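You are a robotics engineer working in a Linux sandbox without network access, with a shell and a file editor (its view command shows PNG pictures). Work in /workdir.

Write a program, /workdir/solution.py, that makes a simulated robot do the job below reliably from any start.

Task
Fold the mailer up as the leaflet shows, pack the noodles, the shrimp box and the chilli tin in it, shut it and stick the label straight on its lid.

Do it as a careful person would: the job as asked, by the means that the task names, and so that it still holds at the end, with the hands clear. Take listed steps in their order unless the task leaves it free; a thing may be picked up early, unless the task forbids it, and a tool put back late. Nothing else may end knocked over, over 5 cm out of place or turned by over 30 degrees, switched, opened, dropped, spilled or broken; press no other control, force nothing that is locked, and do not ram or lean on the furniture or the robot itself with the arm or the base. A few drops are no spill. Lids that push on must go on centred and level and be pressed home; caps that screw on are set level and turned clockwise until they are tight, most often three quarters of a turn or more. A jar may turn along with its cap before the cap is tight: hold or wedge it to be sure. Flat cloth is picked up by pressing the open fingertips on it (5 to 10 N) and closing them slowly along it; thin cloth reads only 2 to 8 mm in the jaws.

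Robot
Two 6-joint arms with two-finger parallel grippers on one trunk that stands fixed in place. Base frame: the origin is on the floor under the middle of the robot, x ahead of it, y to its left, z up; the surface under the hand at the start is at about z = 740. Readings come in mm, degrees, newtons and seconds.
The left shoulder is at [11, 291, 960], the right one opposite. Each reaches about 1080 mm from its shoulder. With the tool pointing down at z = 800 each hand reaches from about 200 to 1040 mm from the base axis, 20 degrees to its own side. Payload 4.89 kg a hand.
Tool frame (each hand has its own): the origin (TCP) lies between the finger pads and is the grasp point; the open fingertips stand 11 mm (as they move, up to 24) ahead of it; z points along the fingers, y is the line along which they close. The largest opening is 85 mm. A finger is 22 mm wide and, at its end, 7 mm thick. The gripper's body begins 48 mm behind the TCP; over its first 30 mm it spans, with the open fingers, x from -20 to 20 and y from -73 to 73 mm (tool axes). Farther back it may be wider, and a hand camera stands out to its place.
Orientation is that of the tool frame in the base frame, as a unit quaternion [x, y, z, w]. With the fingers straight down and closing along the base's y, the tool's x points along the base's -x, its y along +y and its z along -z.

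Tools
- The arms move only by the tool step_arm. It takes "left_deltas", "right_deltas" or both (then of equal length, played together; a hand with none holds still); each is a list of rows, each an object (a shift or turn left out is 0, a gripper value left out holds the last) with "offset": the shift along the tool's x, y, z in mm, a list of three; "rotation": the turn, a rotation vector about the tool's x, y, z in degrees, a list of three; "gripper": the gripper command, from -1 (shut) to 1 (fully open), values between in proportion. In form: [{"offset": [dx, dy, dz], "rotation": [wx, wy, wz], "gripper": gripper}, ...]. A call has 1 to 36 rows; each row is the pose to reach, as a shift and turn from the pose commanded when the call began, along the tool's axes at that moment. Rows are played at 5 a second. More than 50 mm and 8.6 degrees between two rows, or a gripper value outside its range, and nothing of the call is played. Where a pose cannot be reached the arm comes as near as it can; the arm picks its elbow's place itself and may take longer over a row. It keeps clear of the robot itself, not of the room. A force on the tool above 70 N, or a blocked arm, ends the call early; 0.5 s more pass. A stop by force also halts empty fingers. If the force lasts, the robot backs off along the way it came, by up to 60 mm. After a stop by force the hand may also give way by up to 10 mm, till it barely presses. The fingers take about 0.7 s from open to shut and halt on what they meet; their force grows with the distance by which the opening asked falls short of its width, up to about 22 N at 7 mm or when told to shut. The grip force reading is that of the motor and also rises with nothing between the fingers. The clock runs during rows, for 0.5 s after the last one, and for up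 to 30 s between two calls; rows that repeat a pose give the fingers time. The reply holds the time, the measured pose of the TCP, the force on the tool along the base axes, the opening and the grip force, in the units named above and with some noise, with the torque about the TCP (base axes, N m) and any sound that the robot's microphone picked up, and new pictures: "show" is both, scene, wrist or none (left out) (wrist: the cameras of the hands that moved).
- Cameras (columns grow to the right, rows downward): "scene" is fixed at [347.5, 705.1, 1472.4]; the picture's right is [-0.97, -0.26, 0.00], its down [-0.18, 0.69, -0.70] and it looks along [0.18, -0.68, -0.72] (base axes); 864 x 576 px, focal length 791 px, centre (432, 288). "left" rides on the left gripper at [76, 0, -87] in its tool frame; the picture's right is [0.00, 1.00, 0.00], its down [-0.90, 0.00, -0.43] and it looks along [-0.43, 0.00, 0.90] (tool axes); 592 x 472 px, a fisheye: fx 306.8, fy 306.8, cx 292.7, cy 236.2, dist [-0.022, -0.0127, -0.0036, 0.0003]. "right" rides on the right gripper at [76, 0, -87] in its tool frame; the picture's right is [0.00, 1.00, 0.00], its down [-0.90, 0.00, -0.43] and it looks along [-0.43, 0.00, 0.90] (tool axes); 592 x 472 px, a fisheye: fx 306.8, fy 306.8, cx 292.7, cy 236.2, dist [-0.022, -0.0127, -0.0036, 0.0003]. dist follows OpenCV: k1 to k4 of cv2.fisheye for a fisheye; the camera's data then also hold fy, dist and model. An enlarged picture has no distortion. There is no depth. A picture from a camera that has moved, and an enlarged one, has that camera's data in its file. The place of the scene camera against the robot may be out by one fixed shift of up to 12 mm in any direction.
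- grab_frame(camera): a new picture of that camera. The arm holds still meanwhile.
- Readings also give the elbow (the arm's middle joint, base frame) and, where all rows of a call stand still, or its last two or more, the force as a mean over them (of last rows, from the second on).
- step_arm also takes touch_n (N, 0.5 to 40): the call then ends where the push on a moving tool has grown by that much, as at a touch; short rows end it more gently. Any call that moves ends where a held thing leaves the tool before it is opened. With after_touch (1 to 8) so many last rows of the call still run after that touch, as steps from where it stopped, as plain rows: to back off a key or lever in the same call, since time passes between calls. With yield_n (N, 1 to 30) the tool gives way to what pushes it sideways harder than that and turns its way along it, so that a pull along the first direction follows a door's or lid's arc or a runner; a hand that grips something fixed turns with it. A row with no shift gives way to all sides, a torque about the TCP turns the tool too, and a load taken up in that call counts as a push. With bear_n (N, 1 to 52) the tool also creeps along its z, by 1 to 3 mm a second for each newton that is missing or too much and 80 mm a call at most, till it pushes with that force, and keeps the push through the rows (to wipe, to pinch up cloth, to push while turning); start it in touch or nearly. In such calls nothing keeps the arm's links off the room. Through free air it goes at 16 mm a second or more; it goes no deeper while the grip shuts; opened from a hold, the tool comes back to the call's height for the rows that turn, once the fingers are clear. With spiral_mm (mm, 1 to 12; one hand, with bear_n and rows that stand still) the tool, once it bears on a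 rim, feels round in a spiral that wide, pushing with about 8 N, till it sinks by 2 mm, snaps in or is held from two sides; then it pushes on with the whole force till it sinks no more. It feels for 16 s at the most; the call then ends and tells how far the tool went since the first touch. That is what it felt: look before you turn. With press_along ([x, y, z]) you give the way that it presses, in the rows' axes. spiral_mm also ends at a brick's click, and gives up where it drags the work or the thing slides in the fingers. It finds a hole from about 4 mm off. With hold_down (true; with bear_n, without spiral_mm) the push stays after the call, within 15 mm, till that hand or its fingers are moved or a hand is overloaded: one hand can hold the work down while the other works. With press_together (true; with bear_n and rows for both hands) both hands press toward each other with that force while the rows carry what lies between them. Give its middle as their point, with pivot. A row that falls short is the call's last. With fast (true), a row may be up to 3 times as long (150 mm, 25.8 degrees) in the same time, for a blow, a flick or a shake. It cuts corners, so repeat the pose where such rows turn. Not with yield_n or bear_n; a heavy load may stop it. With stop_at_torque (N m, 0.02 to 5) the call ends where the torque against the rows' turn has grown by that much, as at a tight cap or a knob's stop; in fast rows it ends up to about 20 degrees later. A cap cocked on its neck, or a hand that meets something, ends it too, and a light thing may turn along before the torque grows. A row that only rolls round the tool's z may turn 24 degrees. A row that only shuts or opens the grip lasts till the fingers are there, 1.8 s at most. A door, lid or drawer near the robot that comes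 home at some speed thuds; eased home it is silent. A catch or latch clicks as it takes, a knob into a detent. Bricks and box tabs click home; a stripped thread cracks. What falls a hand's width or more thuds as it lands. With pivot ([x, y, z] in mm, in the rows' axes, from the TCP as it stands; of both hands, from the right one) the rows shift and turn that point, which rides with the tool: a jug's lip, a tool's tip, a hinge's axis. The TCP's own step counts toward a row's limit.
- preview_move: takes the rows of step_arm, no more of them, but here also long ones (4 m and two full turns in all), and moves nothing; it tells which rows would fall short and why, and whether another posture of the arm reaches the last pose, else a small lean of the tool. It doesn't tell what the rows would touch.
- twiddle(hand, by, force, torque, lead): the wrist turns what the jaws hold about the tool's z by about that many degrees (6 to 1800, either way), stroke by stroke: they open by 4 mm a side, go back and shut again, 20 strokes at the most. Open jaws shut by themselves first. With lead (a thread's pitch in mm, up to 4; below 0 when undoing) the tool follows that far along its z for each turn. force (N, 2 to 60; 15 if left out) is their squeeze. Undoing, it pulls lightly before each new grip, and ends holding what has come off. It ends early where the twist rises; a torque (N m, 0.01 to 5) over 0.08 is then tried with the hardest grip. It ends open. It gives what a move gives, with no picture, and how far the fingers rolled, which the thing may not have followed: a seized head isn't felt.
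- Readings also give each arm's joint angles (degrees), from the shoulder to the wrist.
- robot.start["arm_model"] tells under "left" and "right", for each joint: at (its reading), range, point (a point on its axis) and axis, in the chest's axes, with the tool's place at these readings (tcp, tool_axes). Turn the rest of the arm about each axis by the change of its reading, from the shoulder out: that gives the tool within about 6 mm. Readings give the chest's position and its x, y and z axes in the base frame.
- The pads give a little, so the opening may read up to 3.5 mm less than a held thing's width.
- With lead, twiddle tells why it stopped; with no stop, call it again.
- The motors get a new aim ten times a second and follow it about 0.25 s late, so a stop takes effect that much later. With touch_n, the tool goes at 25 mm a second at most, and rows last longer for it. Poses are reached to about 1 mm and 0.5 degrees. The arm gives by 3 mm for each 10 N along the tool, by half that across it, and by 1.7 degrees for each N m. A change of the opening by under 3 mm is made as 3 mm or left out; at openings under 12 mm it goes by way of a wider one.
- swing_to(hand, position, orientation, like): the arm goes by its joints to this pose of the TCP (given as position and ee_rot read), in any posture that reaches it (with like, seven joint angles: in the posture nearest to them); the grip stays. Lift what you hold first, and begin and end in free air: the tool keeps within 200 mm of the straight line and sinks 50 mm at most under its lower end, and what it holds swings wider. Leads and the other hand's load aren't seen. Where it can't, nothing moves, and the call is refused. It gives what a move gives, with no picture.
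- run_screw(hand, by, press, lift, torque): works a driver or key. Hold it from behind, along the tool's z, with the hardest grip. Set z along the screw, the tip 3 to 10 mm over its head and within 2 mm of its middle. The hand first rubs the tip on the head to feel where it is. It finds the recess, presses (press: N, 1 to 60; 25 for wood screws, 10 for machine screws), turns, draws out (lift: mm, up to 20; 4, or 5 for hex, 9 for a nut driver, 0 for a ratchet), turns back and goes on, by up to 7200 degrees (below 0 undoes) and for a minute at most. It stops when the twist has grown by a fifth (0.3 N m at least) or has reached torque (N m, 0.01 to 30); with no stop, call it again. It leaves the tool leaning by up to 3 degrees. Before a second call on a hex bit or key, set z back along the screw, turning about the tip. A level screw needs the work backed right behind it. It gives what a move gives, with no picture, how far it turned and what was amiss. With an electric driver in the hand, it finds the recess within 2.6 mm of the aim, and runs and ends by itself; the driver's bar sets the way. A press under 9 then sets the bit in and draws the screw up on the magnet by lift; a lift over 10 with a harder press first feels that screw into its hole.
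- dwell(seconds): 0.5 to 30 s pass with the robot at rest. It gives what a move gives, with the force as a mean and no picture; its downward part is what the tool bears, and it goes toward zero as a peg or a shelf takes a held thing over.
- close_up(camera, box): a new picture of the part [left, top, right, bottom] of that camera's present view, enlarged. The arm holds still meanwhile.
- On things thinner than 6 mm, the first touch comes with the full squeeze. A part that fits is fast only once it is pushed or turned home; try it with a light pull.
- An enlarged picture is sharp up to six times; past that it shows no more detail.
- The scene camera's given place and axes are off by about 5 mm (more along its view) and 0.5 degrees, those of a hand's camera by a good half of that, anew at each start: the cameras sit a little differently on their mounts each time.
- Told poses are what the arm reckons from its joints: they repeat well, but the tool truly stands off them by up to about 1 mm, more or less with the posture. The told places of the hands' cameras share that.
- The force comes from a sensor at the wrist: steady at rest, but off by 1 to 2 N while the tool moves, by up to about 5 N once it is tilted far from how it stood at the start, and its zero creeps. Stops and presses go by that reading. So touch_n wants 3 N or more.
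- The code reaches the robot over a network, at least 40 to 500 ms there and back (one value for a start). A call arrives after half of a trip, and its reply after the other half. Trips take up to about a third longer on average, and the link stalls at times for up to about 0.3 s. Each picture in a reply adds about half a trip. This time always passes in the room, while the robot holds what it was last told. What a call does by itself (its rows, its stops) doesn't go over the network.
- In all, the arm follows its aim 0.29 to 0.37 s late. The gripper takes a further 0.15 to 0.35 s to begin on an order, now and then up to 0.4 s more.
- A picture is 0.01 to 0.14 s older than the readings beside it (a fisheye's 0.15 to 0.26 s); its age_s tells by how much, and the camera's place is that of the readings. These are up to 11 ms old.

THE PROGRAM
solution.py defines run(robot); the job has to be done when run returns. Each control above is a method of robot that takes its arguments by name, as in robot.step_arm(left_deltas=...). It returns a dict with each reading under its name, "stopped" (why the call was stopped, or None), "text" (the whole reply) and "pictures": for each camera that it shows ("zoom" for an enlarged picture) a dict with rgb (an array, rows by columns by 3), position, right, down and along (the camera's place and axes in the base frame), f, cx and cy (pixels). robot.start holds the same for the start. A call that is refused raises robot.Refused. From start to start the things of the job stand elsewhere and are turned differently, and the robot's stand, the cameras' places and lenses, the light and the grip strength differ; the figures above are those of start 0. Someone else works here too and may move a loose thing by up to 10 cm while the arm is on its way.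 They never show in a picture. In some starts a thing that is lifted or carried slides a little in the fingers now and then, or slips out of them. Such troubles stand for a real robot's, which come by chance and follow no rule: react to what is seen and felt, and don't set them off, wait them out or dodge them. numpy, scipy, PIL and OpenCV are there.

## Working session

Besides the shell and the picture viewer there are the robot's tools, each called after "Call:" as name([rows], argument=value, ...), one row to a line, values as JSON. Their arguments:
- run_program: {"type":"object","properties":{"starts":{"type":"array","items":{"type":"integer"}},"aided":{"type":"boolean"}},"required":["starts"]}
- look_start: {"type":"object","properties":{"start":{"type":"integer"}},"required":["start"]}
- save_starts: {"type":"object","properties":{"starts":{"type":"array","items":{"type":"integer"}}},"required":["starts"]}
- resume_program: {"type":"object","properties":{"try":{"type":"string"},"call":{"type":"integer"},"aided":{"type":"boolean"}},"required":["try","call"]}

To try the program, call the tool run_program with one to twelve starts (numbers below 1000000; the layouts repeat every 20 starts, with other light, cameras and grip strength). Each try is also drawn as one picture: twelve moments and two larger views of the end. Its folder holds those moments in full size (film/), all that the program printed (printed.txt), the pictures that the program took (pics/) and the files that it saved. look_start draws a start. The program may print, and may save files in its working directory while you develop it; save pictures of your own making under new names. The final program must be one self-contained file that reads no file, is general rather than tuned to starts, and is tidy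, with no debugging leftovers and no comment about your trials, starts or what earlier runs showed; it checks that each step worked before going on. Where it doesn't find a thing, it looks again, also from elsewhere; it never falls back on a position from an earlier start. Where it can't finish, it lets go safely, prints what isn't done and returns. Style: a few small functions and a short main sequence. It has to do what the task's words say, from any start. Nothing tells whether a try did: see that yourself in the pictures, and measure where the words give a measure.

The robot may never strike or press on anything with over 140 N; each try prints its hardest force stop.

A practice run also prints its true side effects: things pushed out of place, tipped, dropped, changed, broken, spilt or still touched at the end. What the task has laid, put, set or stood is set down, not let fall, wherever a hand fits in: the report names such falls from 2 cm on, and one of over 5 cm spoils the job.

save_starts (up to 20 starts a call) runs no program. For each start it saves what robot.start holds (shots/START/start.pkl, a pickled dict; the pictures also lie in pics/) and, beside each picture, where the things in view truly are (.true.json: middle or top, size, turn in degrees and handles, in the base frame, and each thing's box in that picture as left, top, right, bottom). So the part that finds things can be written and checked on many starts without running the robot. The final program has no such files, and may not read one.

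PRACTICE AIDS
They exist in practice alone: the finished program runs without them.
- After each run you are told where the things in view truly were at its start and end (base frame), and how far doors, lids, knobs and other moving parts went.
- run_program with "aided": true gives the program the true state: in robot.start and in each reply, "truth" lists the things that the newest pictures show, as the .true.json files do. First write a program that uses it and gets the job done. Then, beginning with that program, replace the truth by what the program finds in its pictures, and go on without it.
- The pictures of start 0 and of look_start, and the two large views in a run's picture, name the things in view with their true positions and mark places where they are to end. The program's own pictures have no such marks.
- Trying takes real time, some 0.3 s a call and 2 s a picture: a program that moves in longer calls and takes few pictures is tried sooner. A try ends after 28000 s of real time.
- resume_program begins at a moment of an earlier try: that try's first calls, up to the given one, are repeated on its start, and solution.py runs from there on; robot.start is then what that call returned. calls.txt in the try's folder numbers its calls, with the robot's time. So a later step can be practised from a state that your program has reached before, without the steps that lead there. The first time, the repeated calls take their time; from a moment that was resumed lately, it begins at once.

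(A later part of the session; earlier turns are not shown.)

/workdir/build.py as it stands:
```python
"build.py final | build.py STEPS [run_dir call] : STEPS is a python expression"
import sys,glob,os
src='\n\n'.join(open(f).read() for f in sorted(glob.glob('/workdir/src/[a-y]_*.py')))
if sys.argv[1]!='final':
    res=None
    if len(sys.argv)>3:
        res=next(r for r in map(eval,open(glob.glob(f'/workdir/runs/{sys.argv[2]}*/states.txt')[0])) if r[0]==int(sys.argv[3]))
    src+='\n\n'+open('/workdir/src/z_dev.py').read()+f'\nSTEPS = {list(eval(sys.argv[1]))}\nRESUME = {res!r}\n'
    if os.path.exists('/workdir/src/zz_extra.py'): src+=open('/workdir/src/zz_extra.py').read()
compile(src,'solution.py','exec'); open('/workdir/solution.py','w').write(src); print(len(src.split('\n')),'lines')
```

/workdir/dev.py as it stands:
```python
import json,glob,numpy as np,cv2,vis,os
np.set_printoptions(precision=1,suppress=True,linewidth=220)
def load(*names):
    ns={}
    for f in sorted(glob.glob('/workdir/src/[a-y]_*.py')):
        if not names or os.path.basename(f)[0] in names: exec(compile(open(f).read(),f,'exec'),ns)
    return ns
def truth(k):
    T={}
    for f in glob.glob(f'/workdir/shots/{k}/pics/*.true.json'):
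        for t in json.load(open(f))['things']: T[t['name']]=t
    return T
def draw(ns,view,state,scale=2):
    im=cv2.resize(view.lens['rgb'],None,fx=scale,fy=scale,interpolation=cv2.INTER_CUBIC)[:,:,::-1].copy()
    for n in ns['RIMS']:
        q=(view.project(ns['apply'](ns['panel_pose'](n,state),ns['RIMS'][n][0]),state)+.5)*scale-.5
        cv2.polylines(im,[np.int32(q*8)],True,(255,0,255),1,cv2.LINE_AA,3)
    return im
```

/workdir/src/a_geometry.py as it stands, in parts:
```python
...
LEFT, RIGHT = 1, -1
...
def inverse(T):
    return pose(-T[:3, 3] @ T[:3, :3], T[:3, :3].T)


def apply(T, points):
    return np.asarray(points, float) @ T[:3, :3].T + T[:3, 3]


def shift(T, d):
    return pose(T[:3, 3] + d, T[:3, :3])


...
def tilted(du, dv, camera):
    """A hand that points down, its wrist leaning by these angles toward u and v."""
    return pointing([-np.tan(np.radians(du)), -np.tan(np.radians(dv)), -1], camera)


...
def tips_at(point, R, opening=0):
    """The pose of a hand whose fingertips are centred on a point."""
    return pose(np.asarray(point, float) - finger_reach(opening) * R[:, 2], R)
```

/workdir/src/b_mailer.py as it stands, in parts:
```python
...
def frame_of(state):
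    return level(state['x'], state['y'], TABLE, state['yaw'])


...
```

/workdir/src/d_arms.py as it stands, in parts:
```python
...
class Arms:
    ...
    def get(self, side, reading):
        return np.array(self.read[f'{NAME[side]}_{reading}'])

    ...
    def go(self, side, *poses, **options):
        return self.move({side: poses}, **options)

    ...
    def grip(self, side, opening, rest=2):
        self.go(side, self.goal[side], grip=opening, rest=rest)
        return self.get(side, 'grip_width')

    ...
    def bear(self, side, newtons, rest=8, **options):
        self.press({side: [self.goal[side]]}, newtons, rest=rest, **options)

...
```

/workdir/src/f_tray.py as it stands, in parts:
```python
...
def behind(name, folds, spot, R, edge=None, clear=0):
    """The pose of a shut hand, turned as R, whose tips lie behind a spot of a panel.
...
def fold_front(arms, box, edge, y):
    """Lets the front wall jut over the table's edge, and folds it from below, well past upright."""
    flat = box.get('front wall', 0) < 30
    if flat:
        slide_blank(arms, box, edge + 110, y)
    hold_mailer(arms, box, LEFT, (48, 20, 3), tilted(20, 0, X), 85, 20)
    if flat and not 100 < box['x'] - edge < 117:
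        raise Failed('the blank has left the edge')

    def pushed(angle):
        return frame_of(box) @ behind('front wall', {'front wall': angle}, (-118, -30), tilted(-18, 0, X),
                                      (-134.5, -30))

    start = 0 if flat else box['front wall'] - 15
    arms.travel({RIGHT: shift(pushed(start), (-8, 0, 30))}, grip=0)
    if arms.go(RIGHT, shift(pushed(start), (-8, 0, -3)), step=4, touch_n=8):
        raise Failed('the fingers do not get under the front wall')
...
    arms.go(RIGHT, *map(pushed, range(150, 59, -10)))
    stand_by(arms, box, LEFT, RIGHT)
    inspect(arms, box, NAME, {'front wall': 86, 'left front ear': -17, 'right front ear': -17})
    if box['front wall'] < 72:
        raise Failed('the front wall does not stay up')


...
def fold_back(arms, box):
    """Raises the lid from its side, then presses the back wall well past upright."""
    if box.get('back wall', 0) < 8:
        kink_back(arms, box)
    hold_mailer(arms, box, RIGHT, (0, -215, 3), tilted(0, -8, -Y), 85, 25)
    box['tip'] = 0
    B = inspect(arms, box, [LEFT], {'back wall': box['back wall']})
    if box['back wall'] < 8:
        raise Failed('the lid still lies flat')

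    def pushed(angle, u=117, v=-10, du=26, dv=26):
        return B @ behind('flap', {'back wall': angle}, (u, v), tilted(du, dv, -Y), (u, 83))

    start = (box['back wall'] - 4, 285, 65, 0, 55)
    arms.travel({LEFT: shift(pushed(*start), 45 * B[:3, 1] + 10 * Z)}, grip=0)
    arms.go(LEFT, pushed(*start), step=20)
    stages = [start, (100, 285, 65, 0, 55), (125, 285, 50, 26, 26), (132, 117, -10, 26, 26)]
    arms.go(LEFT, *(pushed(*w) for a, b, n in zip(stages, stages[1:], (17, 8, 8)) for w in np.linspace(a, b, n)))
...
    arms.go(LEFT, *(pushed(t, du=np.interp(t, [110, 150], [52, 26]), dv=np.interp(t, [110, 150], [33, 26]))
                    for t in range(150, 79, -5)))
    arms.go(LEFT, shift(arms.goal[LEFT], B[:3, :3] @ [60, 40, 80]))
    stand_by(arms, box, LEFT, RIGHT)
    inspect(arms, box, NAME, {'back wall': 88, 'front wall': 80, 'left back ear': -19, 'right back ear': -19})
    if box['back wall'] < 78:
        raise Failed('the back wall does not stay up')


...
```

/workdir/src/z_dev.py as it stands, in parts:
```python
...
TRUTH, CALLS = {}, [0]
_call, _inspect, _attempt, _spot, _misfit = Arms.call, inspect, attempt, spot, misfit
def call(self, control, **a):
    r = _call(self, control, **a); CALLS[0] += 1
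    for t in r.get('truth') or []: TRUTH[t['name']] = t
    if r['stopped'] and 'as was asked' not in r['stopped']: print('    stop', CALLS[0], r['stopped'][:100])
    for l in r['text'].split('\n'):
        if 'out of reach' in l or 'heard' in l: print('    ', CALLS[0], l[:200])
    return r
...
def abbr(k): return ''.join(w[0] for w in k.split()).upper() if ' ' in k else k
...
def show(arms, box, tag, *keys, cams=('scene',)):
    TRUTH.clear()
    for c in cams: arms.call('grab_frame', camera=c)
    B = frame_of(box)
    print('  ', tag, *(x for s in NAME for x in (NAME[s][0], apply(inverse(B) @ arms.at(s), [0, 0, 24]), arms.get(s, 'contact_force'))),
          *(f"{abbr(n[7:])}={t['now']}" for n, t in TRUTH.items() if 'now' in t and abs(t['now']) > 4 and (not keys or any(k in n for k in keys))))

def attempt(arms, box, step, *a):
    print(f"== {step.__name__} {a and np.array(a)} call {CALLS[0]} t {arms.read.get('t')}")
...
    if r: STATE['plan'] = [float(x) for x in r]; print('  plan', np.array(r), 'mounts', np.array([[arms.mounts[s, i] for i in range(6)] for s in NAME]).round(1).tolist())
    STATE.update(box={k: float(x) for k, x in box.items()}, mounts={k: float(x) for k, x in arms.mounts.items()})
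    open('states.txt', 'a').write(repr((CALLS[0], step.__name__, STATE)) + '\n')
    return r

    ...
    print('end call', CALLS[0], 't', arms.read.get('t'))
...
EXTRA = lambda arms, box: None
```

```bash
cd /workdir && rm src/zz_extra.py && python - <<'EOF'
import re
p='src/f_tray.py'; s=open(p).read()
s=s.replace("np.linspace(start, 155, 28)), rest=5)\n    arms.go(RIGHT, *map(pushed, range(150, 59, -10)))","np.linspace(start, 163, 29)), rest=5)\n    arms.go(RIGHT, *map(pushed, range(150, 59, -10)))")
s=s.replace("range(135, 163, 3)), rest=5)","range(136, 167, 3)), rest=5)")
open(p,'w').write(s)
p='src/z_dev.py'; s=open(p).read()
s=s.replace("    r = _attempt(arms, box, step, *a)\n","    r = _attempt(arms, box, step, *a) if RETRY else step(arms, box, *a)\n")
s=s.replace("EXTRA = lambda","RETRY = False\nEXTRA = lambda")
open(p,'w').write(s)
EOF
cat > src/zz_extra.py <<'EOF'
def after(name, *keys):
    f = globals()[name]
    def g(arms, *a):
        r = f(arms, *a); show(arms, STATE_BOX[0], name, *keys, cams=('scene', 'left', 'right')); return r
    globals()[name] = g
STATE_BOX = [None]
_fs = fold_side
def fold_side(arms, box, *a):
    STATE_BOX[0] = box; return _fs(arms, box, *a)
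for n in ('lead_mailer', 'fold_ear', 'raise_side', 'nudge_lid', 'roll_side'): after(n)
EOF
python build.py 'range(5)'; grep -n "163\|167" src/f_tray.py
```

```text
1253 lines
58:    arms.go(RIGHT, *map(pushed, np.linspace(start, 163, 29)), rest=5)
110:    arms.go(LEFT, *map(pushed, range(136, 167, 3)), rest=5)
```

Call:
run_program(starts=[3,8], aided=true)

```text
start 3: the program ran to its end; ended at 289 s after 138 calls; force stops 0; side effects: kit box front is still touched; kit box right roll is still touched; kit box right inner is still touched; picture: runs/052_start3/film.png
truly, at the start (base frame, mm): mailer middle [552.0, -32.0, 741.0], turned -62.0 degrees; noodles middle [677.0, -379.0, 758.0], turned -87.0 degrees; mailer inside top [556.0, -30.0, 743.0], turned -62.0 degrees; shrimp box middle [588.0, -375.0, 758.0], turned -92.0 degrees; chilli tin middle [501.0, -381.0, 758.0], turned -89.0 degrees; label middle [631.0, 338.0, 815.0], turned -124.0 degrees; goods board middle [589.0, -380.0, 745.0], turned -89.0 degrees; mailer left lid wing middle [669.0, 162.0, 741.0], turned to 0.0 degrees (shut 90.0, open 0.0); mailer left back ear middle [579.0, 122.0, 741.0], turned to 0.0 degrees (shut 90.0, open 0.0); mailer lid middle [723.0, 61.0, 741.0], turned to -0.0 degrees (shut 90.0, open 0.0); mailer back wall middle [638.0, 15.0, 741.0], turned to -0.0 degrees (shut 90.0, open 0.0); label feeder middle [662.0, 317.0, 777.0], turned -124.0 degrees; mailer right inner wall middle [654.0, -220.0, 741.0], turned to 0.0 degrees (shut 90.0, open 0.0); mailer left outer wall middle [488.0, 87.0, 741.0], turned to 0.0 degrees (shut 90.0, open 0.0); mailer left wall top middle [469.0, 122.0, 741.0], turned to 0.0 degrees (shut 90.0,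 open 0.0); mailer tuck flap middle [805.0, 105.0, 741.0], turned to -0.0 degrees (shut 90.0, open 0.0)
truly, at the end (base frame, mm): mailer middle [504.0, -7.0, 742.0], turned -90.0 degrees; noodles middle [677.0, -379.0, 758.0], turned -87.0 degrees; mailer inside top [508.0, -7.0, 743.0], turned -90.0 degrees; shrimp box middle [588.0, -375.0, 758.0], turned -92.0 degrees; chilli tin middle [501.0, -381.0, 758.0], turned -89.0 degrees; label middle [631.0, 338.0, 815.0], turned -124.0 degrees; mailer right outer wall middle [503.0, -105.0, 778.0], turned to 90.3 degrees (shut 90.0, open 0.0); mailer right inner wall middle [503.0, -89.0, 783.0], turned to 98.9 degrees (shut 90.0, open 0.0); mailer right back ear middle [542.0, -102.0, 780.0], turned to 89.9 degrees (shut 90.0, open 0.0); mailer right wall top middle [503.0, -102.0, 816.0], turned to 65.3 degrees (shut 90.0, open 0.0); mailer right front ear middle [470.0, -102.0, 776.0], turned to 89.9 degrees (shut 90.0, open 0.0); mailer front wall middle [443.0, -6.0, 778.0], turned to 91.1 degrees (shut 90.0, open 0.0); mailer left front ear middle [430.0, 113.0, 778.0], turned to -30.3 degrees (shut 90.0, open 0.0); mailer back wall middle [570.0, -7.0, 778.0], turned to 82.7 degrees (shut 90.0, open 0.0); mailer right lid wing middle [580.0, -122.0, 874.0], turned to 1.4 degrees (shut 90.0, open 0.0); mailer left outer wall middle [505.0, 128.0, 743.0], turned to 0.5 degrees (shut 90.0, open 0.0)
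truly, parts that move: mailer left lid wing turns from 90 (shut) to 0 (open) degrees: 0 at the start, 0 to 0.1 on the way, 0.1 at the end; mailer left back ear turns from 90 (shut) to 0 (open) degrees: 0 at the start, -27.2 to 0.1 on the way, -7.3 at the end; mailer lid turns from 90 (shut) to 0 (open) degrees: -0 at the start, -0.1 to 1.1 on the way, 1.1 at the end; mailer back wall turns from 90 (shut) to 0 (open) degrees: -0 at the start, -0 to 149 on the way, 82.7 at the end; mailer right inner wall turns from 90 (shut) to 0 (open) degrees: 0 at the start, -0.5 to 122.5 on the way, 98.9 at the end; mailer left outer wall turns from 90 (shut) to 0 (open) degrees: 0 at the start, 0 to 3.3 on the way, 0.5 at the end; mailer left wall top turns from 90 (shut) to 0 (open) degrees: 0 at the start, 0 to 0.3 on the way, 0.3 at the end; mailer tuck flap turns from 90 (shut) to 0 (open) degrees: -0 at the start, -0 to 0.6 on the way, 0.6 at the end
  750.    -2.     0.8] [ 2. -1.  0.]
  spot 6 chilli tin [ 500.  -382.   750.     0.     0.9] [-1. -1. -1.]
  plan [ 381.  -294.   236.9] mounts [[3.5, 3.1, -3.4, -0.3, -0.0, 0.2], [-1.4, 1.8, 7.7, 0.3, -0.0, 0.2]]
== fold_front [381  -4] call 7 t 14.5
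  see 10 [551.4 -31.3  28.3] err [-0.6  0.7  0.3] mf 0.009 0.4s
  see 19 [508.1 -10.2   7. ] err [ 0.1 -0.2  0. ] mf 0.006 0.7s
  see 22 [495.9  -4.2   1.9] err [-0.1 -0.2 -0.1] mf 0.007 0.6s
  see 25 [493.4  -4.1   0.9] err [ 0.4 -0.1 -0.1] mf 0.006 0.6s
  see 28 [491.9  -4.    1.1] err [-1.1 -0.   0.1] mf 0.008 0.2s
  see 38 [496.4  -3.6   1.6] err [-0.6  0.4 -0.4] mf 0.005 1.1s FW=82/81.9 LFE=-30/-30.6 RFE=-31/-30.6
== fold_back () call 38 t 83.6
  see 40 [496.3  -3.8   1.6] err [-0.7  0.2 -0.4] mf 0.012 0.2s
  see 55 [490.5  -3.9   0.6] err [-3.5  1.1 -0.4] mf 0.006 0.8s tip=15/? BW=16/? FW=75/75.7
  see 57 [490.7  -4.1   0.7] err [-3.3  0.9 -0.3] mf 0.008 0.2s
  see 61 [491.4  -4.5   0.7] err [ 0.4  0.5 -0.3] mf 0.008 0.3s BW=14/14.0
  see 70 [490.   -4.    0.8] err [-1.   0.  -0.2] mf 0.004 1.1s BW=80/? FW=81/? LBE=-12/-11.1 RBE=-13/-11.1
== fold_side [ -1 501  -4] call 70 t 167.1
  see 72 [489.6  -4.    0.8] err [-1.4  0.  -0.2] mf 0.001 0.2s
   lead_mailer l [-62.1  43.7  47.9] [-1.  -0.6  3.9] r [ -11.2 -168.   344.9] [-0.2  0.3  0.2] FW=88.0 LFE=-30.3 BW=76.2 LBE=-11.1 RFE=-30.3
  see 80 [501.8  -3.9  -0.3] err [-0.2  0.1 -0.3] mf 0.022 0.3s
   fold_ear l [-63.1  43.5  47.7] [1.2 2.  2.4] r [ 22.9 -97.4 128.1] [-0.1  0.8 -0.4] FW=88.0 LFE=-30.3 RBE=84.4 RFE=-30.3 BW=65.8
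   fold_ear l [-63.2  43.4  47.6] [1.8 1.5 1.7] r [ -16.4 -100.1  119.6] [ 0.  -0.3 -0.3] FW=88.0 LFE=-30.3 RFE=88.6 RBE=84.4 BW=66.0
   raise_side l [-63.2  43.9  48. ] [2.  1.1 3.1] r [ -10.3 -129.7  125.8] [-0.6 -0.2 -0.5] RIW=6.1 FW=87.8 LFE=-30.3 RWT=6.7 ROW=73.8 RFE=88.6 RBE=84.3
   nudge_lid l [-62.9  43.5  47.9] [ 1.3 -0.6  3.5] r [ -10.3 -129.4  126.3] [ 0.4 -0.2  0.1] FW=87.8 LFE=-30.3 RWT=4.1 ROW=76.5 RFE=88.6 RBE=86.0 BW=78.5
    stop 116 stopped in row 5 (right hand): the held thing left the tool; the commanded pose is now the measured 
GAVE UP the right tabs do not click in
Traceback (most recent call last):
  File "solution.py", line 1246, in g
    r = f(arms, *a); show(arms, STATE_BOX[0], name, *keys, cams=('scene', 'left', 'right')); return r
  File "solution.py", line 854, in roll_side
    raise Failed(f'the {NAME[side]} tabs do not click in')
<run_path>.Failed: the right tabs do not click in
end call 138 t 289.2

start 8: the program ran to its end; ended at 159 s after 71 calls; force stops 0; side effects: none; picture: runs/052_start8/film.png
truly, at the start (base frame, mm): mailer middle [440.0, 51.0, 741.0], turned -116.0 degrees; noodles middle [556.0, -299.0, 758.0], turned -93.0 degrees; mailer inside top [444.0, 49.0, 743.0], turned -116.0 degrees; shrimp box middle [469.0, -287.0, 758.0], turned -98.0 degrees; chilli tin middle [381.0, -285.0, 758.0], turned -95.0 degrees; label middle [532.0, 468.0, 815.0], turned -91.0 degrees; mailer left back ear middle [581.0, 119.0, 741.0], turned to 0.0 degrees (shut 90.0, open 0.0); mailer left outer wall middle [500.0, 172.0, 741.0], turned to 0.0 degrees (shut 90.0, open 0.0); mailer left wall top middle [517.0, 208.0, 741.0], turned to 0.0 degrees (shut 90.0, open 0.0); mailer left inner wall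 middle [534.0, 243.0, 741.0], turned to 0.0 degrees (shut 90.0, open 0.0); mailer back wall middle [529.0, 8.0, 741.0], turned to -0.0 degrees (shut 90.0, open 0.0); mailer left lid wing middle [665.0, 68.0, 741.0], turned to 0.0 degrees (shut 90.0, open 0.0); mailer left front ear middle [407.0, 204.0, 741.0], turned to -0.0 degrees (shut 90.0, open 0.0); mailer lid middle [615.0, -35.0, 741.0], turned to -0.0 degrees (shut 90.0, open 0.0); goods board middle [468.0, -292.0, 745.0], turned -95.0 degrees; mailer front wall middle [353.0, 94.0, 741.0], turned to 0.0 degrees (shut 90.0, open 0.0)
truly, at the end (base frame, mm): mailer middle [392.0, 85.0, 741.0], turned -89.0 degrees; noodles middle [556.0, -299.0, 758.0], turned -93.0 degrees; mailer inside top [396.0, 85.0, 743.0], turned -89.0 degrees; shrimp box middle [469.0, -287.0, 758.0], turned -98.0 degrees; chilli tin middle [381.0, -285.0, 758.0], turned -95.0 degrees; label middle [532.0, 468.0, 815.0], turned -91.0 degrees; mailer left front ear middle [309.0, 203.0, 774.0], turned to -29.8 degrees (shut 90.0, open 0.0); mailer front wall middle [324.0, 84.0, 777.0], turned to 80.6 degrees (shut 90.0, open 0.0); mailer left outer wall middle [389.0, 220.0, 742.0], turned to 0.0 degrees (shut 90.0, open 0.0); mailer left lid wing middle [476.0, 201.0, 872.0], turned to 0.1 degrees (shut 90.0, open 0.0); mailer left wall top middle [389.0, 260.0, 742.0], turned to 0.3 degrees (shut 90.0, open 0.0); mailer left back ear middle [463.0, 208.0, 775.0], turned to -11.7 degrees (shut 90.0, open 0.0); mailer lid middle [478.0, 86.0, 872.0], turned to 1.0 degrees (shut 90.0, open 0.0); mailer left inner wall middle [388.0, 299.0, 742.0], turned to 0.2 degrees (shut 90.0, open 0.0); mailer back wall middle [460.0,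 86.0, 777.0], turned to 78.9 degrees (shut 90.0, open 0.0); mailer tuck flap middle [494.0, 87.0, 963.0], turned to 0.5 degrees (shut 90.0, open 0.0)
truly, parts that move: mailer left back ear turns from 90 (shut) to 0 (open) degrees: 0 at the start, -28.5 to 0.1 on the way, -11.7 at the end; mailer left outer wall turns from 90 (shut) to 0 (open) degrees: 0 at the start, 0 to 0.5 on the way, 0 at the end; mailer left wall top turns from 90 (shut) to 0 (open) degrees: 0 at the start, 0 to 0.3 on the way, 0.3 at the end; mailer left inner wall turns from 90 (shut) to 0 (open) degrees: 0 at the start, 0 to 0.2 on the way, 0.2 at the end; mailer back wall turns from 90 (shut) to 0 (open) degrees: -0 at the start, -0 to 149.8 on the way, 78.9 at the end; mailer left lid wing turns from 90 (shut) to 0 (open) degrees: 0 at the start, 0 to 0.1 on the way, 0.1 at the end; mailer left front ear turns from 90 (shut) to 0 (open) degrees: -0 at the start, -65.1 to -0 on the way, -29.8 at the end; mailer lid turns from 90 (shut) to 0 (open) degrees: -0 at the start, -0.1 to 1 on the way, 1 at the end
== survey () call 0 t 0.0
  spot 6 label [533.5 469.3 815.   -0.9 106.2] [1.5 1.3 0.1]
  spot 6 noodles [ 560.  -304.   750.    -2.     0.8] [ 4. -5.  1.]
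  spot 6 shrimp box [ 470.  -289.   750.   -10.     0.9] [ 1. -2. -2.]
  spot 6 chilli tin [ 380. -286.  750.    0.    1.] [-1. -1.  5.]
  plan [ 284.  -204.   408.9] mounts [[1.8, -3.1, 4.0, -0.2, -0.0, 0.1], [3.4, 2.4, 4.1, -0.2, -0.1, 0.2]]
== fold_front [284  86] call 7 t 12.5
  see 10 [441.8  50.7 -26.3] err [ 1.8 -0.3 -0.3] mf 0.002 0.5s
  see 19 [407.6  83.4  -6.2] err [ 1.6  0.4 -0.2] mf 0.006 0.6s
  see 22 [398.3  85.3  -1.7] err [1.3 0.3 0.3] mf 0.005 0.6s
  see 25 [395.6  86.   -0.5] err [ 1.6  0.  -0.5] mf 0.006 0.6s
  see 28 [394.9  86.7  -0.3] err [ 0.9  0.7 -0.3] mf 0.006 0.3s
  see 38 [398.8  85.6   1.2] err [0.8 0.6 0.2] mf 0.003 1.0s FW=82/81.4 LFE=-31/-30.0 RFE=-30/-30.0
== fold_back () call 38 t 76.7
  see 40 [399.2  86.2   1.1] err [1.2 1.2 0.1] mf 0.007 0.3s
  see 55 [393.4  85.5   0.5] err [-1.6  0.5 -0.5] mf 0.002 0.9s tip=15/? BW=15/? FW=74/75.0
  see 57 [393.7  85.4   0.6] err [-1.3  0.4 -0.4] mf 0.000 0.2s
  see 61 [393.9  85.    0.6] err [ 0.9 -0.  -0.4] mf 0.004 0.3s BW=14/13.7
  see 70 [392.6  85.3   0.8] err [ 0.6  0.3 -0.2] mf 0.001 1.0s BW=80/? FW=81/? LBE=-13/-11.7 RBE=-13/-11.7
== fold_side [ -1 404  86] call 70 t 154.9
     71 left hand out of reach, approached as far as the arm can: row 9 (row 9: the arm would meet the robot's body; short by 7.0 mm and 0.0 degrees)
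GAVE UP a place is out of reach
Traceback (most recent call last):
  File "solution.py", line 551, in travel
    self.move({s: [up[s], *across[s], T] for s, T in goals.items()}, **options)
    ~~~~~~~~~^^^^^^^^^^^^^^^^^^^^^^^^^^^^^^^^^^^^^^^^^^^^^^^^^^^^^^^^^^^^^^^^^^
  File "solution.py", line 536, in move
    raise Failed('a place is out of reach' if short else 'a hand met something')
<run_path>.Failed: a place is out of reach
end call 71 t 159.2
```

```bash
cd /workdir && sed -n 100,138p runs/052_start3/calls.txt | tr '\n' ';'; echo; cat side.py | sed -n 1,140p; python - <<'EOF'
from dev import *
for k in range(20):
    T=truth(k); print(k,[ (n,np.array(t['centre']).round().tolist()) for n,t in T.items() if 'leaf' in n or n=='mailer'])
EOF
```

```text
100 218.3 s step_arm;101 221.3 s step_arm;102 221.6 s grab_frame;103 222.0 s grab_frame;104 222.3 s grab_frame;105 230.5 s step_arm;106 232.1 s step_arm;107 232.4 s grab_frame;108 232.8 s grab_frame;109 233.1 s grab_frame;110 234.8 s step_arm;111 236.9 s step_arm;112 239.1 s step_arm;113 240.3 s step_arm;114 241.3 s step_arm;115 244.0 s step_arm;116 246.0 s step_arm;117 248.0 s step_arm;118 250.4 s step_arm;119 253.4 s step_arm;120 254.9 s step_arm;121 255.9 s step_arm;122 257.6 s step_arm;123 260.2 s step_arm;124 261.9 s step_arm;125 264.9 s step_arm;126 266.3 s step_arm;127 267.4 s step_arm;128 269.0 s step_arm;129 271.6 s step_arm;130 273.3 s step_arm;131 276.3 s step_arm;132 277.8 s step_arm;133 278.8 s step_arm;134 280.4 s step_arm;135 283.1 s step_arm;136 284.7 s step_arm;137 287.8 s step_arm;138 289.2 s step_arm;
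def side_angles(s, a, phi):
    n = side_name(s)
    return {n + ' outer wall': a, n + ' wall top': phi / 2, n + ' inner wall': phi / 2}

def tipped(deg): return turned(np.eye(4), (61.3, 0, 0), Y, deg)

def side_pose(s, a, tilt=0, clear=0.0):
    "The shut hand under the side panel while the box is tipped back by tilt."
    T = tipped(tilt); R = tilted(0, s * np.interp(a, [60, 90], [42, 30]))
    u = np.interp(a, [15, 80], [-36, -10]); w = np.interp(a, [0, 60], [220, 226])
    return T @ against(side_name(s) + ' inner wall', side_angles(s, a, 0), (u, s * w), T[:3, :3].T @ R, (u, s * 251), clear)

def roll_pose(s, a, phi, clear=0.0):
    "The open hand, its inner finger behind the inner wall."
    R = tilted(np.interp(phi, [30, 135], [0, -30]), s * np.interp(a + phi, [40, 90, 150], [25, 20, 0]))
    P = placed(side_name(s) + ' inner wall', side_angles(s, a, phi)); n = P[:3, 2]
    p = apply(P, [np.interp(phi, [30, 135], [-5, 5]), s * (178.3 + 52), -1.5 - clear])
    corners = np.array([[x, -s * y, 11] for x in (-11, 11) for y in (42.5, 49.5)]) @ R.T
    return pose(p - corners[np.argmax(corners @ n)] * [0, 1, 1] - 11 * R[0, 2] * X, R)

def nudge_lid(b, B, s):
    h = side_name(s); R = tilted(10, s * 50)
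    at = lambda t, v=138: B @ against(h + ' lid wing', {'back wall': t}, (205, s * v), R)
    under = lambda *a: B @ side_pose(s, *a)
    out = shift(under(28, 0, 12), -75 * under(28)[:3, 2])
    b.go(h, [under(a) for a in (90, 75, 60, 45)] + [under(28, 0, 12), out, at(58, 250), at(58)])
    b.go(h, [at(t) for t in np.linspace(66, 93, 6)] + [at(85), at(77), at(77, 250), out, under(28, 0, 12)])
    b.go(h, [under(a) for a in np.linspace(35, 80, 7)])

def raise_side(b, B, s, grip):
    h, g = side_name(s), side_name(-s)
    at = lambda *a: B @ side_pose(s, *a)
    S = at(0, 30, 5); A = shift(S, -45 * S[:3, 2])
    b.fly(**{h: shift(A, 60 * Z)}, grip=0)
    b.go(g, [B @ tipped(t) @ grip for t in range(0, 31, 5)])
    b.go(h, [A, S], step=25)
    k = np.linspace(0, 1, 9)[1:]
    b.move(**{g: [shift(B @ tipped(30 * (1 - x)) @ grip, -x * Z) for x in k], h: [at(21 * x, 30 * (1 - x)) for x in k]})
    b.go(h, [at(a) for a in np.linspace(21, 80, 10)])

def roll_side(b, B, s):
    h, g = side_name(s), side_name(-s)
    at = lambda *a: B @ roll_pose(s, *a)
    b.go(h, at(90, 45), step=15); b.go(h, at(90, 45), grip=85, hold=1); show(b, B, 'opened')
    R = tilted(-30, 0); C = B @ pose(np.array([22, s * 94.7, 28]) - 24 * R[:, 2], R)
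    b.go(h, [at(90, p) for p in range(60, 136, 15)] + [C]); show(b, B, 'rolled')
    b.go(g, shift(B @ front_grip(g, -s * 45, 92, 30), -Z))
    for i in range(3):
        b.go(h, C, grip=22, hold=2); show(b, B, 'loose')
        press(b, h, 18, hold=6); show(b, B, 'bear')
        r = b.go(h, b.cmd[h], grip=0, hold=2); show(b, B, 'shut')
        if 'click' in r['text']: break
        r = press(b, h, 45, hold=10); show(b, B, 'press')
        if 'click' in r['text']: break
    else: raise RuntimeError('no click')
    b.go(h, shift(b.at(h), Z), grip=40, hold=2); rise(b, h, 80); show(b, B, 'up')

def show(b, B, t, cams=('scene',)):
    snd = [l for l in b.last['text'].split('\n') if 'heard' in l]; b.truth = {}
    for c in cams: b.look(c)
    sh = lambda k: ''.join(w[0] for w in k.split()[:-1]).upper() + k.split()[-1]
    print(t, *snd, 'L', inb(B, b, 'left'), fb(B, b, 'left'), 'R', inb(B, b, 'right'), fb(B, b, 'right'), ' '.join(f'{sh(k)}={v}' for k, v in b.angles().items() if 'wall' in k and abs(v) > 5))
0 [('mailer', [443.0, -2.0, 741.0])]
1 [('mailer', [505.0, 11.0, 741.0])]
2 [('mailer', [464.0, 38.0, 741.0])]
3 [('mailer', [552.0, -32.0, 741.0])]
4 [('mailer', [413.0, 53.0, 741.0])]
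5 [('mailer', [508.0, 64.0, 741.0])]
6 [('mailer', [609.0, 79.0, 741.0])]
7 [('mailer', [502.0, 59.0, 741.0])]
8 [('mailer', [440.0, 51.0, 741.0])]
9 [('mailer', [489.0, -84.0, 741.0])]
10 [('mailer', [409.0, 30.0, 741.0])]
11 [('mailer', [585.0, 96.0, 741.0])]
12 [('mailer', [568.0, 31.0, 741.0])]
13 [('mailer', [614.0, -86.0, 741.0])]
14 [('mailer', [453.0, 35.0, 741.0])]
15 [('mailer', [442.0, 99.0, 741.0])]
16 [('mailer', [559.0, 68.0, 741.0])]
17 [('mailer', [415.0, 64.0, 741.0])]
18 [('mailer', [462.0, 116.0, 741.0])]
19 [('mailer', [529.0, 116.0, 741.0])]
```

View /workdir/runs/052_start3/film.png

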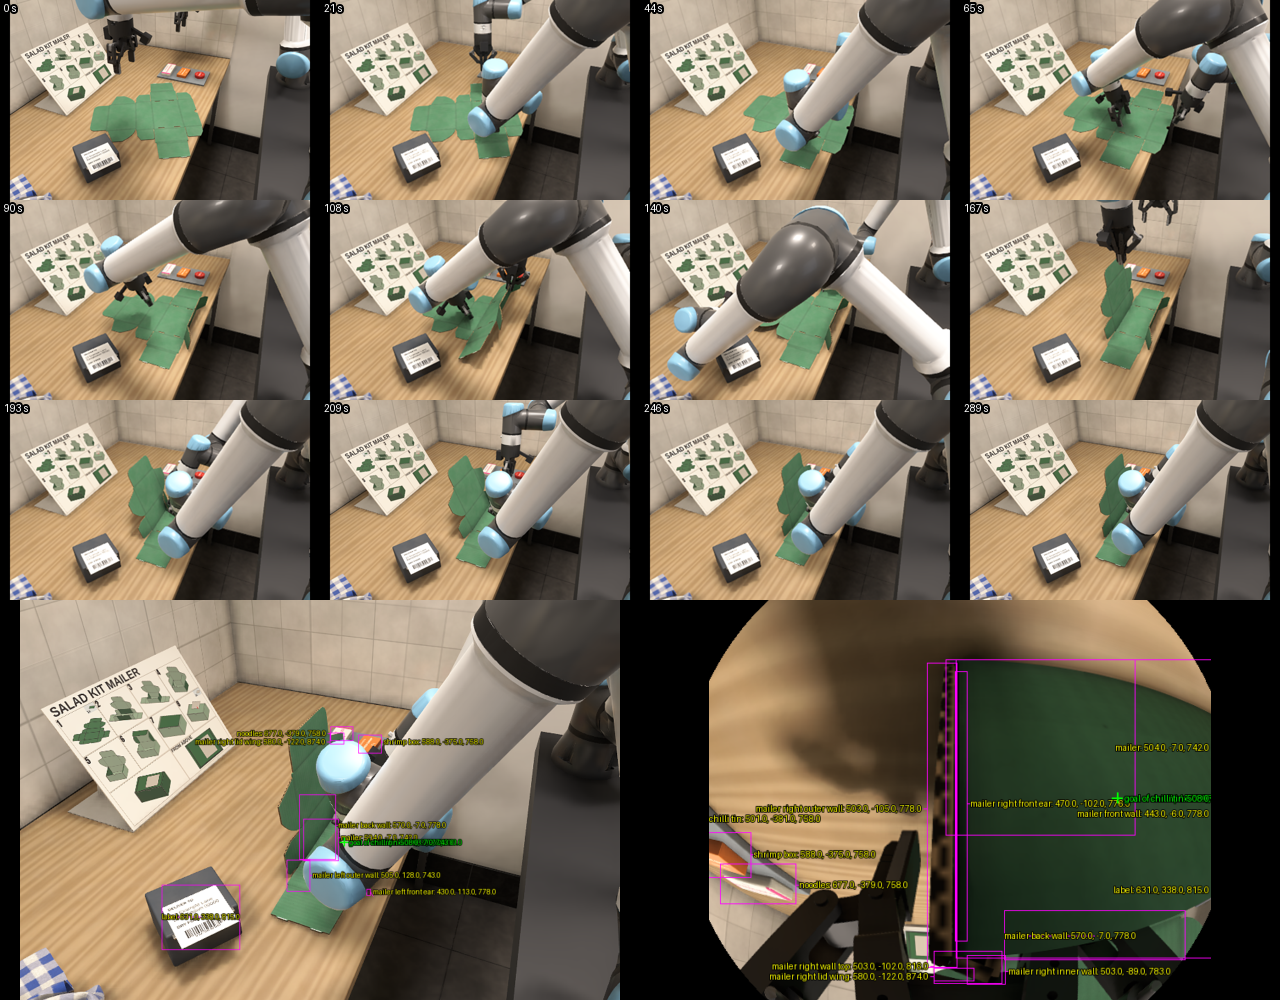

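```bash
cd /workdir && cat exp_sides.py | head -50; grep -l "click" runs/*/printed.txt | tr '\n' ' '; for r in 031 032 033; do echo "-- $r"; grep -h -i -B4 -A1 "click" runs/$r*/printed.txt | cut -c1-260; done
```

```text
def run(robot):
    b=Bot(robot)
    B=frame((410.2,-4),-2.0); R1=leaning(X+Y,35,-Y)
    def P(t,R,spot,c=0): return B@against('tuck flap',{'back wall':t},spot,R,(spot[0],83),c)
    for t in (152,157,162):
        b.move(left=P(t,R1,(117,-10)),hold=3,step=4); show(b,B,t)
    b.move(left=[P(t,mix(R1,leaning(X+Y*.5,55,-Y),(150-t)/40),(117,-10)) for t in range(150,79,-5)])
    b.move(left=shift(b.cmd['left'],B[:3,:3]@[60,40,80])); rise(b,'right',120)
    B=true_box(b,('left','right','scene')); A={'front wall':81.7,**b.angles()}
    G=B@front_grip('left',45,A['front wall'],30); over(b,'left',shift(G,-70*G[:3,2])); pinch(b,'left',G)
    W={'front wall':88,'back wall':85}
    for s in (-1,1):
        h,g=side_name(s),side_name(-s)
        grip=front_grip(g,-45*s,W['front wall'],30)
        if s>0:
            pinch(b,g,B@front_grip(g,-45*s,91,30)); let_go(b,h)
            B=shift(B,(0,-100,0))
        b.go(g,shift(B@grip,-Z),step=20)
        fold_ear(b,B,s,1,W,-6); fold_ear(b,B,s,-1,W,-20)
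        raise_side(b,B,s,grip)
        if s<0: nudge_lid(b,B,s)
        show(b,B,'raised')
        roll_side(b,B,s)
        W={'front wall':89,'back wall':91}
    let_go(b,'right'); true_box(b,('left','right','scene'))
runs/028_start0/printed.txt runs/031_start0/printed.txt runs/032_start0/printed.txt runs/052_start3/printed.txt -- 031
press L [-58.5  41.4  48. ] [  4.1 -13.4  -3. ] R [ 22.2 -90.1  18.9] [-5.9 10.3 46.9] RIwall=80.9 ROwall=89.2 RWtop=85.9 Fwall=90.7 Bwall=86.0
loose L [-59.9  42.9  48.2] [-1.8 -7.5  2.7] R [ 17.6 -96.   22.9] [-2.   7.  -0.7] ROwall=89.3 RIwall=94.6 RWtop=76.5 Fwall=90.9 Bwall=86.0
bear L [-59.4  43.   47.6] [ 0.1 -7.9  0.4] R [ 18.  -95.5  20.1] [-0.9  4.9 19.2] ROwall=89.3 RIwall=94.6 RWtop=76.5 Fwall=91.0 Bwall=86.0
shut L [-59.8  42.8  47.7] [-1.7 -7.9  0.5] R [ 17.5 -97.2  20.3] [-3.8  5.2 19.8] RIwall=109.7 ROwall=90.0 RWtop=70.4 Fwall=91.0 Bwall=85.9
press heard: click, click L [-60.9  43.   47.5] [-3.5 -6.7  1.4] R [ 17.8 -97.2  17.9] [-3.3  1.8 42.2] RIwall=90.0 ROwall=89.7 RWtop=90.3 Fwall=91.1 Bwall=87.9
up L [-59.4  44.8  47.9] [-0.7 -0.4  0.7] R [ 13.4 -98.   93.8] [-1.4 -0.2 -0.4] RWtop=91.5 Fwall=91.1 ROwall=89.6 RIwall=87.9
--
  File "solution.py", line 343, in run
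    roll_side(b,B,s)
    ~~~~~~~~~^^^^^^^
  File "solution.py", line 313, in roll_side
    else: raise RuntimeError('no click')
          ^^^^^^^^^^^^^^^^^^^^^^^^^^^^^^
RuntimeError: no click
-- 032
32 L [ 21.5 102.3  31.7] [-2.  -6.7 -2.1] R [-58.2 -40.2  49.6] [0.3 6.7 4.6] LOwall=89.2 LWtop=84.3 Fwall=90.9 RWtop=91.5 RIwall=88.0 ROwall=89.6 Bwall=89.2
35 L [ 21.6 103.2  34.5] [-1.  -4.7 -2. ] R [-58.5 -40.5  49.7] [-0.7  6.   5. ] LOwall=89.2 LWtop=83.1 Fwall=90.9 RWtop=91.5 RIwall=88.0 ROwall=89.6 Bwall=89.2
shut L [23.9 98.4 33.3] [ 2.9  9.3 -0.1] R [-59.5 -45.1  48.6] [-3.7 -8.1  3. ] LOwall=90.0 LWtop=70.3 Fwall=91.0 RWtop=91.5 RIwall=88.0 ROwall=89.6 Bwall=89.2
9.6
press heard: click, click L [23.4 97.5 18.9] [-1.3 14.8 43.4] R [-59.8 -44.9  47.4] [-2.5 -6.7 -1.4] LOwall=90.3 LWtop=91.0 Fwall=91.0 RWtop=91.5 RIwall=88.0 ROwall=89.6 Bwall=89.2
up L [18.2 97.3 93.1] [-0.1  1.  -0.6] R [-58.8 -42.4  48.1] [-0.9 -0.1  0.4] LWtop=91.5 Fwall=91.0 RWtop=91.5 RIwall=88.0 LOwall=89.6 ROwall=89.6
-- 033
```

```bash
cd /workdir && python - <<'EOF'
p='build.py'; s=open(p).read()
s=s.replace("res=next(r for r in map(eval,open(glob.glob(f'/workdir/runs/{sys.argv[2]}*/states.txt')[0])) if r[0]==int(sys.argv[3]))",
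"res=[r for r in map(eval,open(glob.glob(f'/workdir/runs/{sys.argv[2]}*/states.txt')[0])) if r[0]<=int(sys.argv[3])][-1]; res=(int(sys.argv[3]),*res[1:])")
open(p,'w').write(s)
p='src/z_dev.py'; s=open(p).read()
s=s.replace("""          *(f"{abbr(n[7:])}={t['now']}" for n, t""","""          f"g={arms.get(1, 'grip_width'):.0f},{arms.get(-1, 'grip_width'):.0f}", *(f"{abbr(n[7:])}={t['now']}" for n, t""")
s=s.replace("for n, t in TRUTH.items() if 'now'","for n, t in sorted(TRUTH.items()) if 'now'")
open(p,'w').write(s)
EOF
cat > src/zz_extra.py <<'EOF'
def EXTRA(arms, box):
    box.update(x=501.8, y=-3.9, yaw=-0.3); B = frame_of(box); side = RIGHT
    def S(tag): show(arms, box, tag, 'right', 'back wall', 'front wall', cams=('scene', 'right', 'left'))
    def astride(v, h):
        return B @ tips_at((22, side * v, h), tilted(-30, 0, -X))
    S('start')
    arms.go(side, astride(94.7, 20)); S('down')
    arms.grip(side, 26, 1); S('26')
    arms.go(side, *(astride(v, h) for v, h in ((99, 24), (102, 28), (105, 32), (105, 35))), step=3, rest=1); S('dragged')
    arms.go(side, astride(95, 35), grip=0, rest=3); S('shut')
    arms.bear(side, 20, 6); S('20')
    arms.bear(side, 45, 10); S('45')
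    arms.bear(side, 52, 10); S('52')
    arms.go(side, shift(arms.goal[side], -3 * Z), rest=3); S('+3')
EOF
python build.py '[]' 052_start3 113
```

```text
1257 lines
```

Call:
resume_program(try="052_start3", call=113, aided=true)

```text
start 3: the program ran to its end; ended at 269 s after 37 calls; force stops 0; side effects: kit box front is still touched; kit box right side is still touched; kit box right roll is still touched; kit box right inner is still touched; picture: runs/053_start3/film.png
truly, at the start (base frame, mm): mailer middle [552.0, -32.0, 741.0], turned -62.0 degrees; noodles middle [677.0, -379.0, 758.0], turned -87.0 degrees; mailer inside top [556.0, -30.0, 743.0], turned -62.0 degrees; shrimp box middle [588.0, -375.0, 758.0], turned -92.0 degrees; chilli tin middle [501.0, -381.0, 758.0], turned -89.0 degrees; label middle [631.0, 338.0, 815.0], turned -124.0 degrees; goods board middle [589.0, -380.0, 745.0], turned -89.0 degrees; mailer left lid wing middle [669.0, 162.0, 741.0], turned to 0.0 degrees (shut 90.0, open 0.0); mailer left back ear middle [579.0, 122.0, 741.0], turned to 0.0 degrees (shut 90.0, open 0.0); mailer lid middle [723.0, 61.0, 741.0], turned to -0.0 degrees (shut 90.0, open 0.0); mailer back wall middle [638.0, 15.0, 741.0], turned to -0.0 degrees (shut 90.0, open 0.0); label feeder middle [662.0, 317.0, 777.0], turned -124.0 degrees; mailer right inner wall middle [654.0, -220.0, 741.0], turned to 0.0 degrees (shut 90.0, open 0.0); mailer left outer wall middle [488.0, 87.0, 741.0], turned to 0.0 degrees (shut 90.0, open 0.0); mailer left wall top middle [469.0, 122.0, 741.0], turned to 0.0 degrees (shut 90.0, open 0.0); mailer tuck flap middle [805.0, 105.0, 741.0], turned to -0.0 degrees (shut 90.0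, open 0.0)
truly, at the end (base frame, mm): mailer middle [504.0, -6.0, 742.0], turned -90.0 degrees; noodles middle [677.0, -379.0, 758.0], turned -87.0 degrees; mailer inside top [508.0, -6.0, 743.0], turned -90.0 degrees; shrimp box middle [588.0, -375.0, 758.0], turned -92.0 degrees; chilli tin middle [501.0, -381.0, 758.0], turned -89.0 degrees; label middle [631.0, 338.0, 815.0], turned -124.0 degrees; mailer right inner wall middle [505.0, -97.0, 779.0], turned to 91.8 degrees (shut 90.0, open 0.0); mailer right outer wall middle [505.0, -104.0, 778.0], turned to 90.3 degrees (shut 90.0, open 0.0); mailer right back ear middle [542.0, -101.0, 779.0], turned to 90.0 degrees (shut 90.0, open 0.0); mailer right wall top middle [505.0, -100.0, 815.0], turned to 88.6 degrees (shut 90.0, open 0.0); mailer right front ear middle [471.0, -101.0, 776.0], turned to 90.0 degrees (shut 90.0, open 0.0); mailer front wall middle [443.0, -6.0, 778.0], turned to 91.0 degrees (shut 90.0, open 0.0); mailer left front ear middle [428.0, 112.0, 778.0], turned to -30.3 degrees (shut 90.0, open 0.0); mailer back wall middle [569.0, -5.0, 778.0], turned to 84.2 degrees (shut 90.0, open 0.0); mailer right lid wing middle [579.0, -120.0, 874.0], turned to 1.4 degrees (shut 90.0, open 0.0); mailer left outer wall middle [503.0, 129.0, 743.0], turned to 0.5 degrees (shut 90.0, open 0.0)
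truly, parts that move: mailer left lid wing turns from 90 (shut) to 0 (open) degrees: 0 at the start, 0 to 0.1 on the way, 0.1 at the end; mailer left back ear turns from 90 (shut) to 0 (open) degrees: 0 at the start, -27.2 to 0.1 on the way, -7.3 at the end; mailer lid turns from 90 (shut) to 0 (open) degrees: -0 at the start, -0.1 to 1.1 on the way, 1.1 at the end; mailer back wall turns from 90 (shut) to 0 (open) degrees: -0 at the start, -0 to 149 on the way, 84.2 at the end; mailer right inner wall turns from 90 (shut) to 0 (open) degrees: 0 at the start, -0.5 to 123.2 on the way, 91.8 at the end; mailer left outer wall turns from 90 (shut) to 0 (open) degrees: 0 at the start, 0 to 3.2 on the way, 0.5 at the end; mailer left wall top turns from 90 (shut) to 0 (open) degrees: 0 at the start, 0 to 0.3 on the way, 0.3 at the end; mailer tuck flap turns from 90 (shut) to 0 (open) degrees: -0 at the start, -0 to 0.6 on the way, 0.6 at the end
   start l [-59.7  43.2  48. ] [-0.6  1.1  6.1] r [ 21.9 -93.5  28.5] [-0.2  1.1  1.4] g=3,85 BW=78.7 FW=91.2 RBE=89.1 RFE=89.5 RIW=79.8 ROW=88.2 RWT=56.8
   down l [-59.7  43.2  48. ] [-0.1  1.2  5.4] r [ 21.3 -94.4  22.5] [-0.9  3.3  8.8] g=3,85 BW=78.9 FW=91.2 RBE=89.1 RFE=89.5 RIW=85.3 ROW=88.4 RWT=56.0
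   26 l [-58.3  40.   47.8] [ 5.5 -9.5  3.8] r [ 19.3 -90.3  22.9] [-6.1 13.7  7.3] g=3,31 BW=79.6 FW=90.2 RBE=89.4 RFE=89.5 RIW=111.6 ROW=89.4 RWT=49.3
    stop 126 stopped in row 4 (right hand): the held thing left the tool; the commanded pose is now the measured 
   dragged l [-57.   35.9  50.5] [ 2.8 -5.2  3.6] r [  21.2 -103.9   33.4] [-1.4  4.8 -1.4] g=3,28 BW=81.0 FW=90.2 RBE=89.6 RFE=89.6 RIW=117.9 ROW=90.0 RWT=51.9
   shut l [-58.3  41.2  49.3] [-0.3  7.5  3.1] r [ 23.4 -98.8  34.7] [ 1.9 -7.6  0.3] g=3,10 BW=81.5 FW=91.2 RBE=90.0 RFE=89.9 RIW=121.8 ROW=90.4 RWT=57.6
   20 l [-58.5  41.4  47.6] [ 0.8  7.  -1.7] r [ 23.6 -97.4  28.4] [-0.1 -8.  19.7] g=3,9 BW=81.9 FW=91.2 RBE=90.0 RFE=90.0 RIW=119.9 ROW=90.4 RWT=59.7
   45 l [-58.6  41.3  47.8] [ 0.7  7.9 -1.4] r [ 23.6 -97.4  22.2] [ -0.8 -10.2  43.9] g=3,10 BW=82.6 FW=91.1 RBE=89.9 RFE=89.9 RIW=114.6 ROW=90.3 RWT=65.2
   52 l [-58.8  41.4  47.8] [ 0.3  7.9 -1.7] r [ 23.  -97.1  20.5] [ -0.2 -11.8  51.1] g=3,10 BW=83.0 FW=91.0 RBE=89.9 RFE=89.7 RIW=108.1 ROW=90.1 RWT=72.0
     147 heard: click, click
   +3 l [-59.   41.4  48.2] [-1.7  9.6  1.9] r [ 22.4 -97.   18.1] [ 2.6 -9.4 52.6] g=3,10 BW=84.1 FW=91.0 RBE=90.0 RFE=90.0 RIW=92.3 ROW=90.3 RWT=88.1
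end call 150 t 268.3
```

```bash
cd /workdir && sed -n 56,70p runs/052_start8/calls.txt | tr '\n' ';' && cat > src/zz_extra.py <<'EOF'
def EXTRA(arms, box):
    box.update(x=393.9, y=85, yaw=0.6); B = frame_of(box)
    def pushed(angle, u=117, v=-10, du=26, dv=26):
        return B @ behind('flap', {'back wall': angle}, (u, v), tilted(du, dv, -Y), (u, 83))
    def S(tag):
        show(arms, box, tag, cams=('scene', 'right')); print('     cmd', apply(inverse(B) @ arms.goal[LEFT], [0, 0, 24]), np.array(TRUTH['mailer']['centre']), arms.get(LEFT, 'torque'))
    S('start')
    for top in (145, 154, 160, 166, 170):
        arms.go(LEFT, pushed(top), rest=2, step=3)
        S(str(top))
        if np.linalg.norm(arms.get(LEFT, 'contact_force')) > 45: break
    arms.call('grab_frame', camera='left')
EOF
python build.py '[]' 052_start8 64
```

```text
56 115.2 s step_arm;57 115.3 s grab_frame;58 116.7 s step_arm;59 119.0 s step_arm;60 121.5 s step_arm;61 121.6 s grab_frame;62 129.2 s step_arm;63 130.5 s step_arm;64 137.9 s step_arm;65 141.8 s step_arm;66 145.5 s step_arm;67 146.9 s step_arm;68 154.9 s step_arm;69 154.9 s grab_frame;70 155.1 s grab_frame;1255 lines
```

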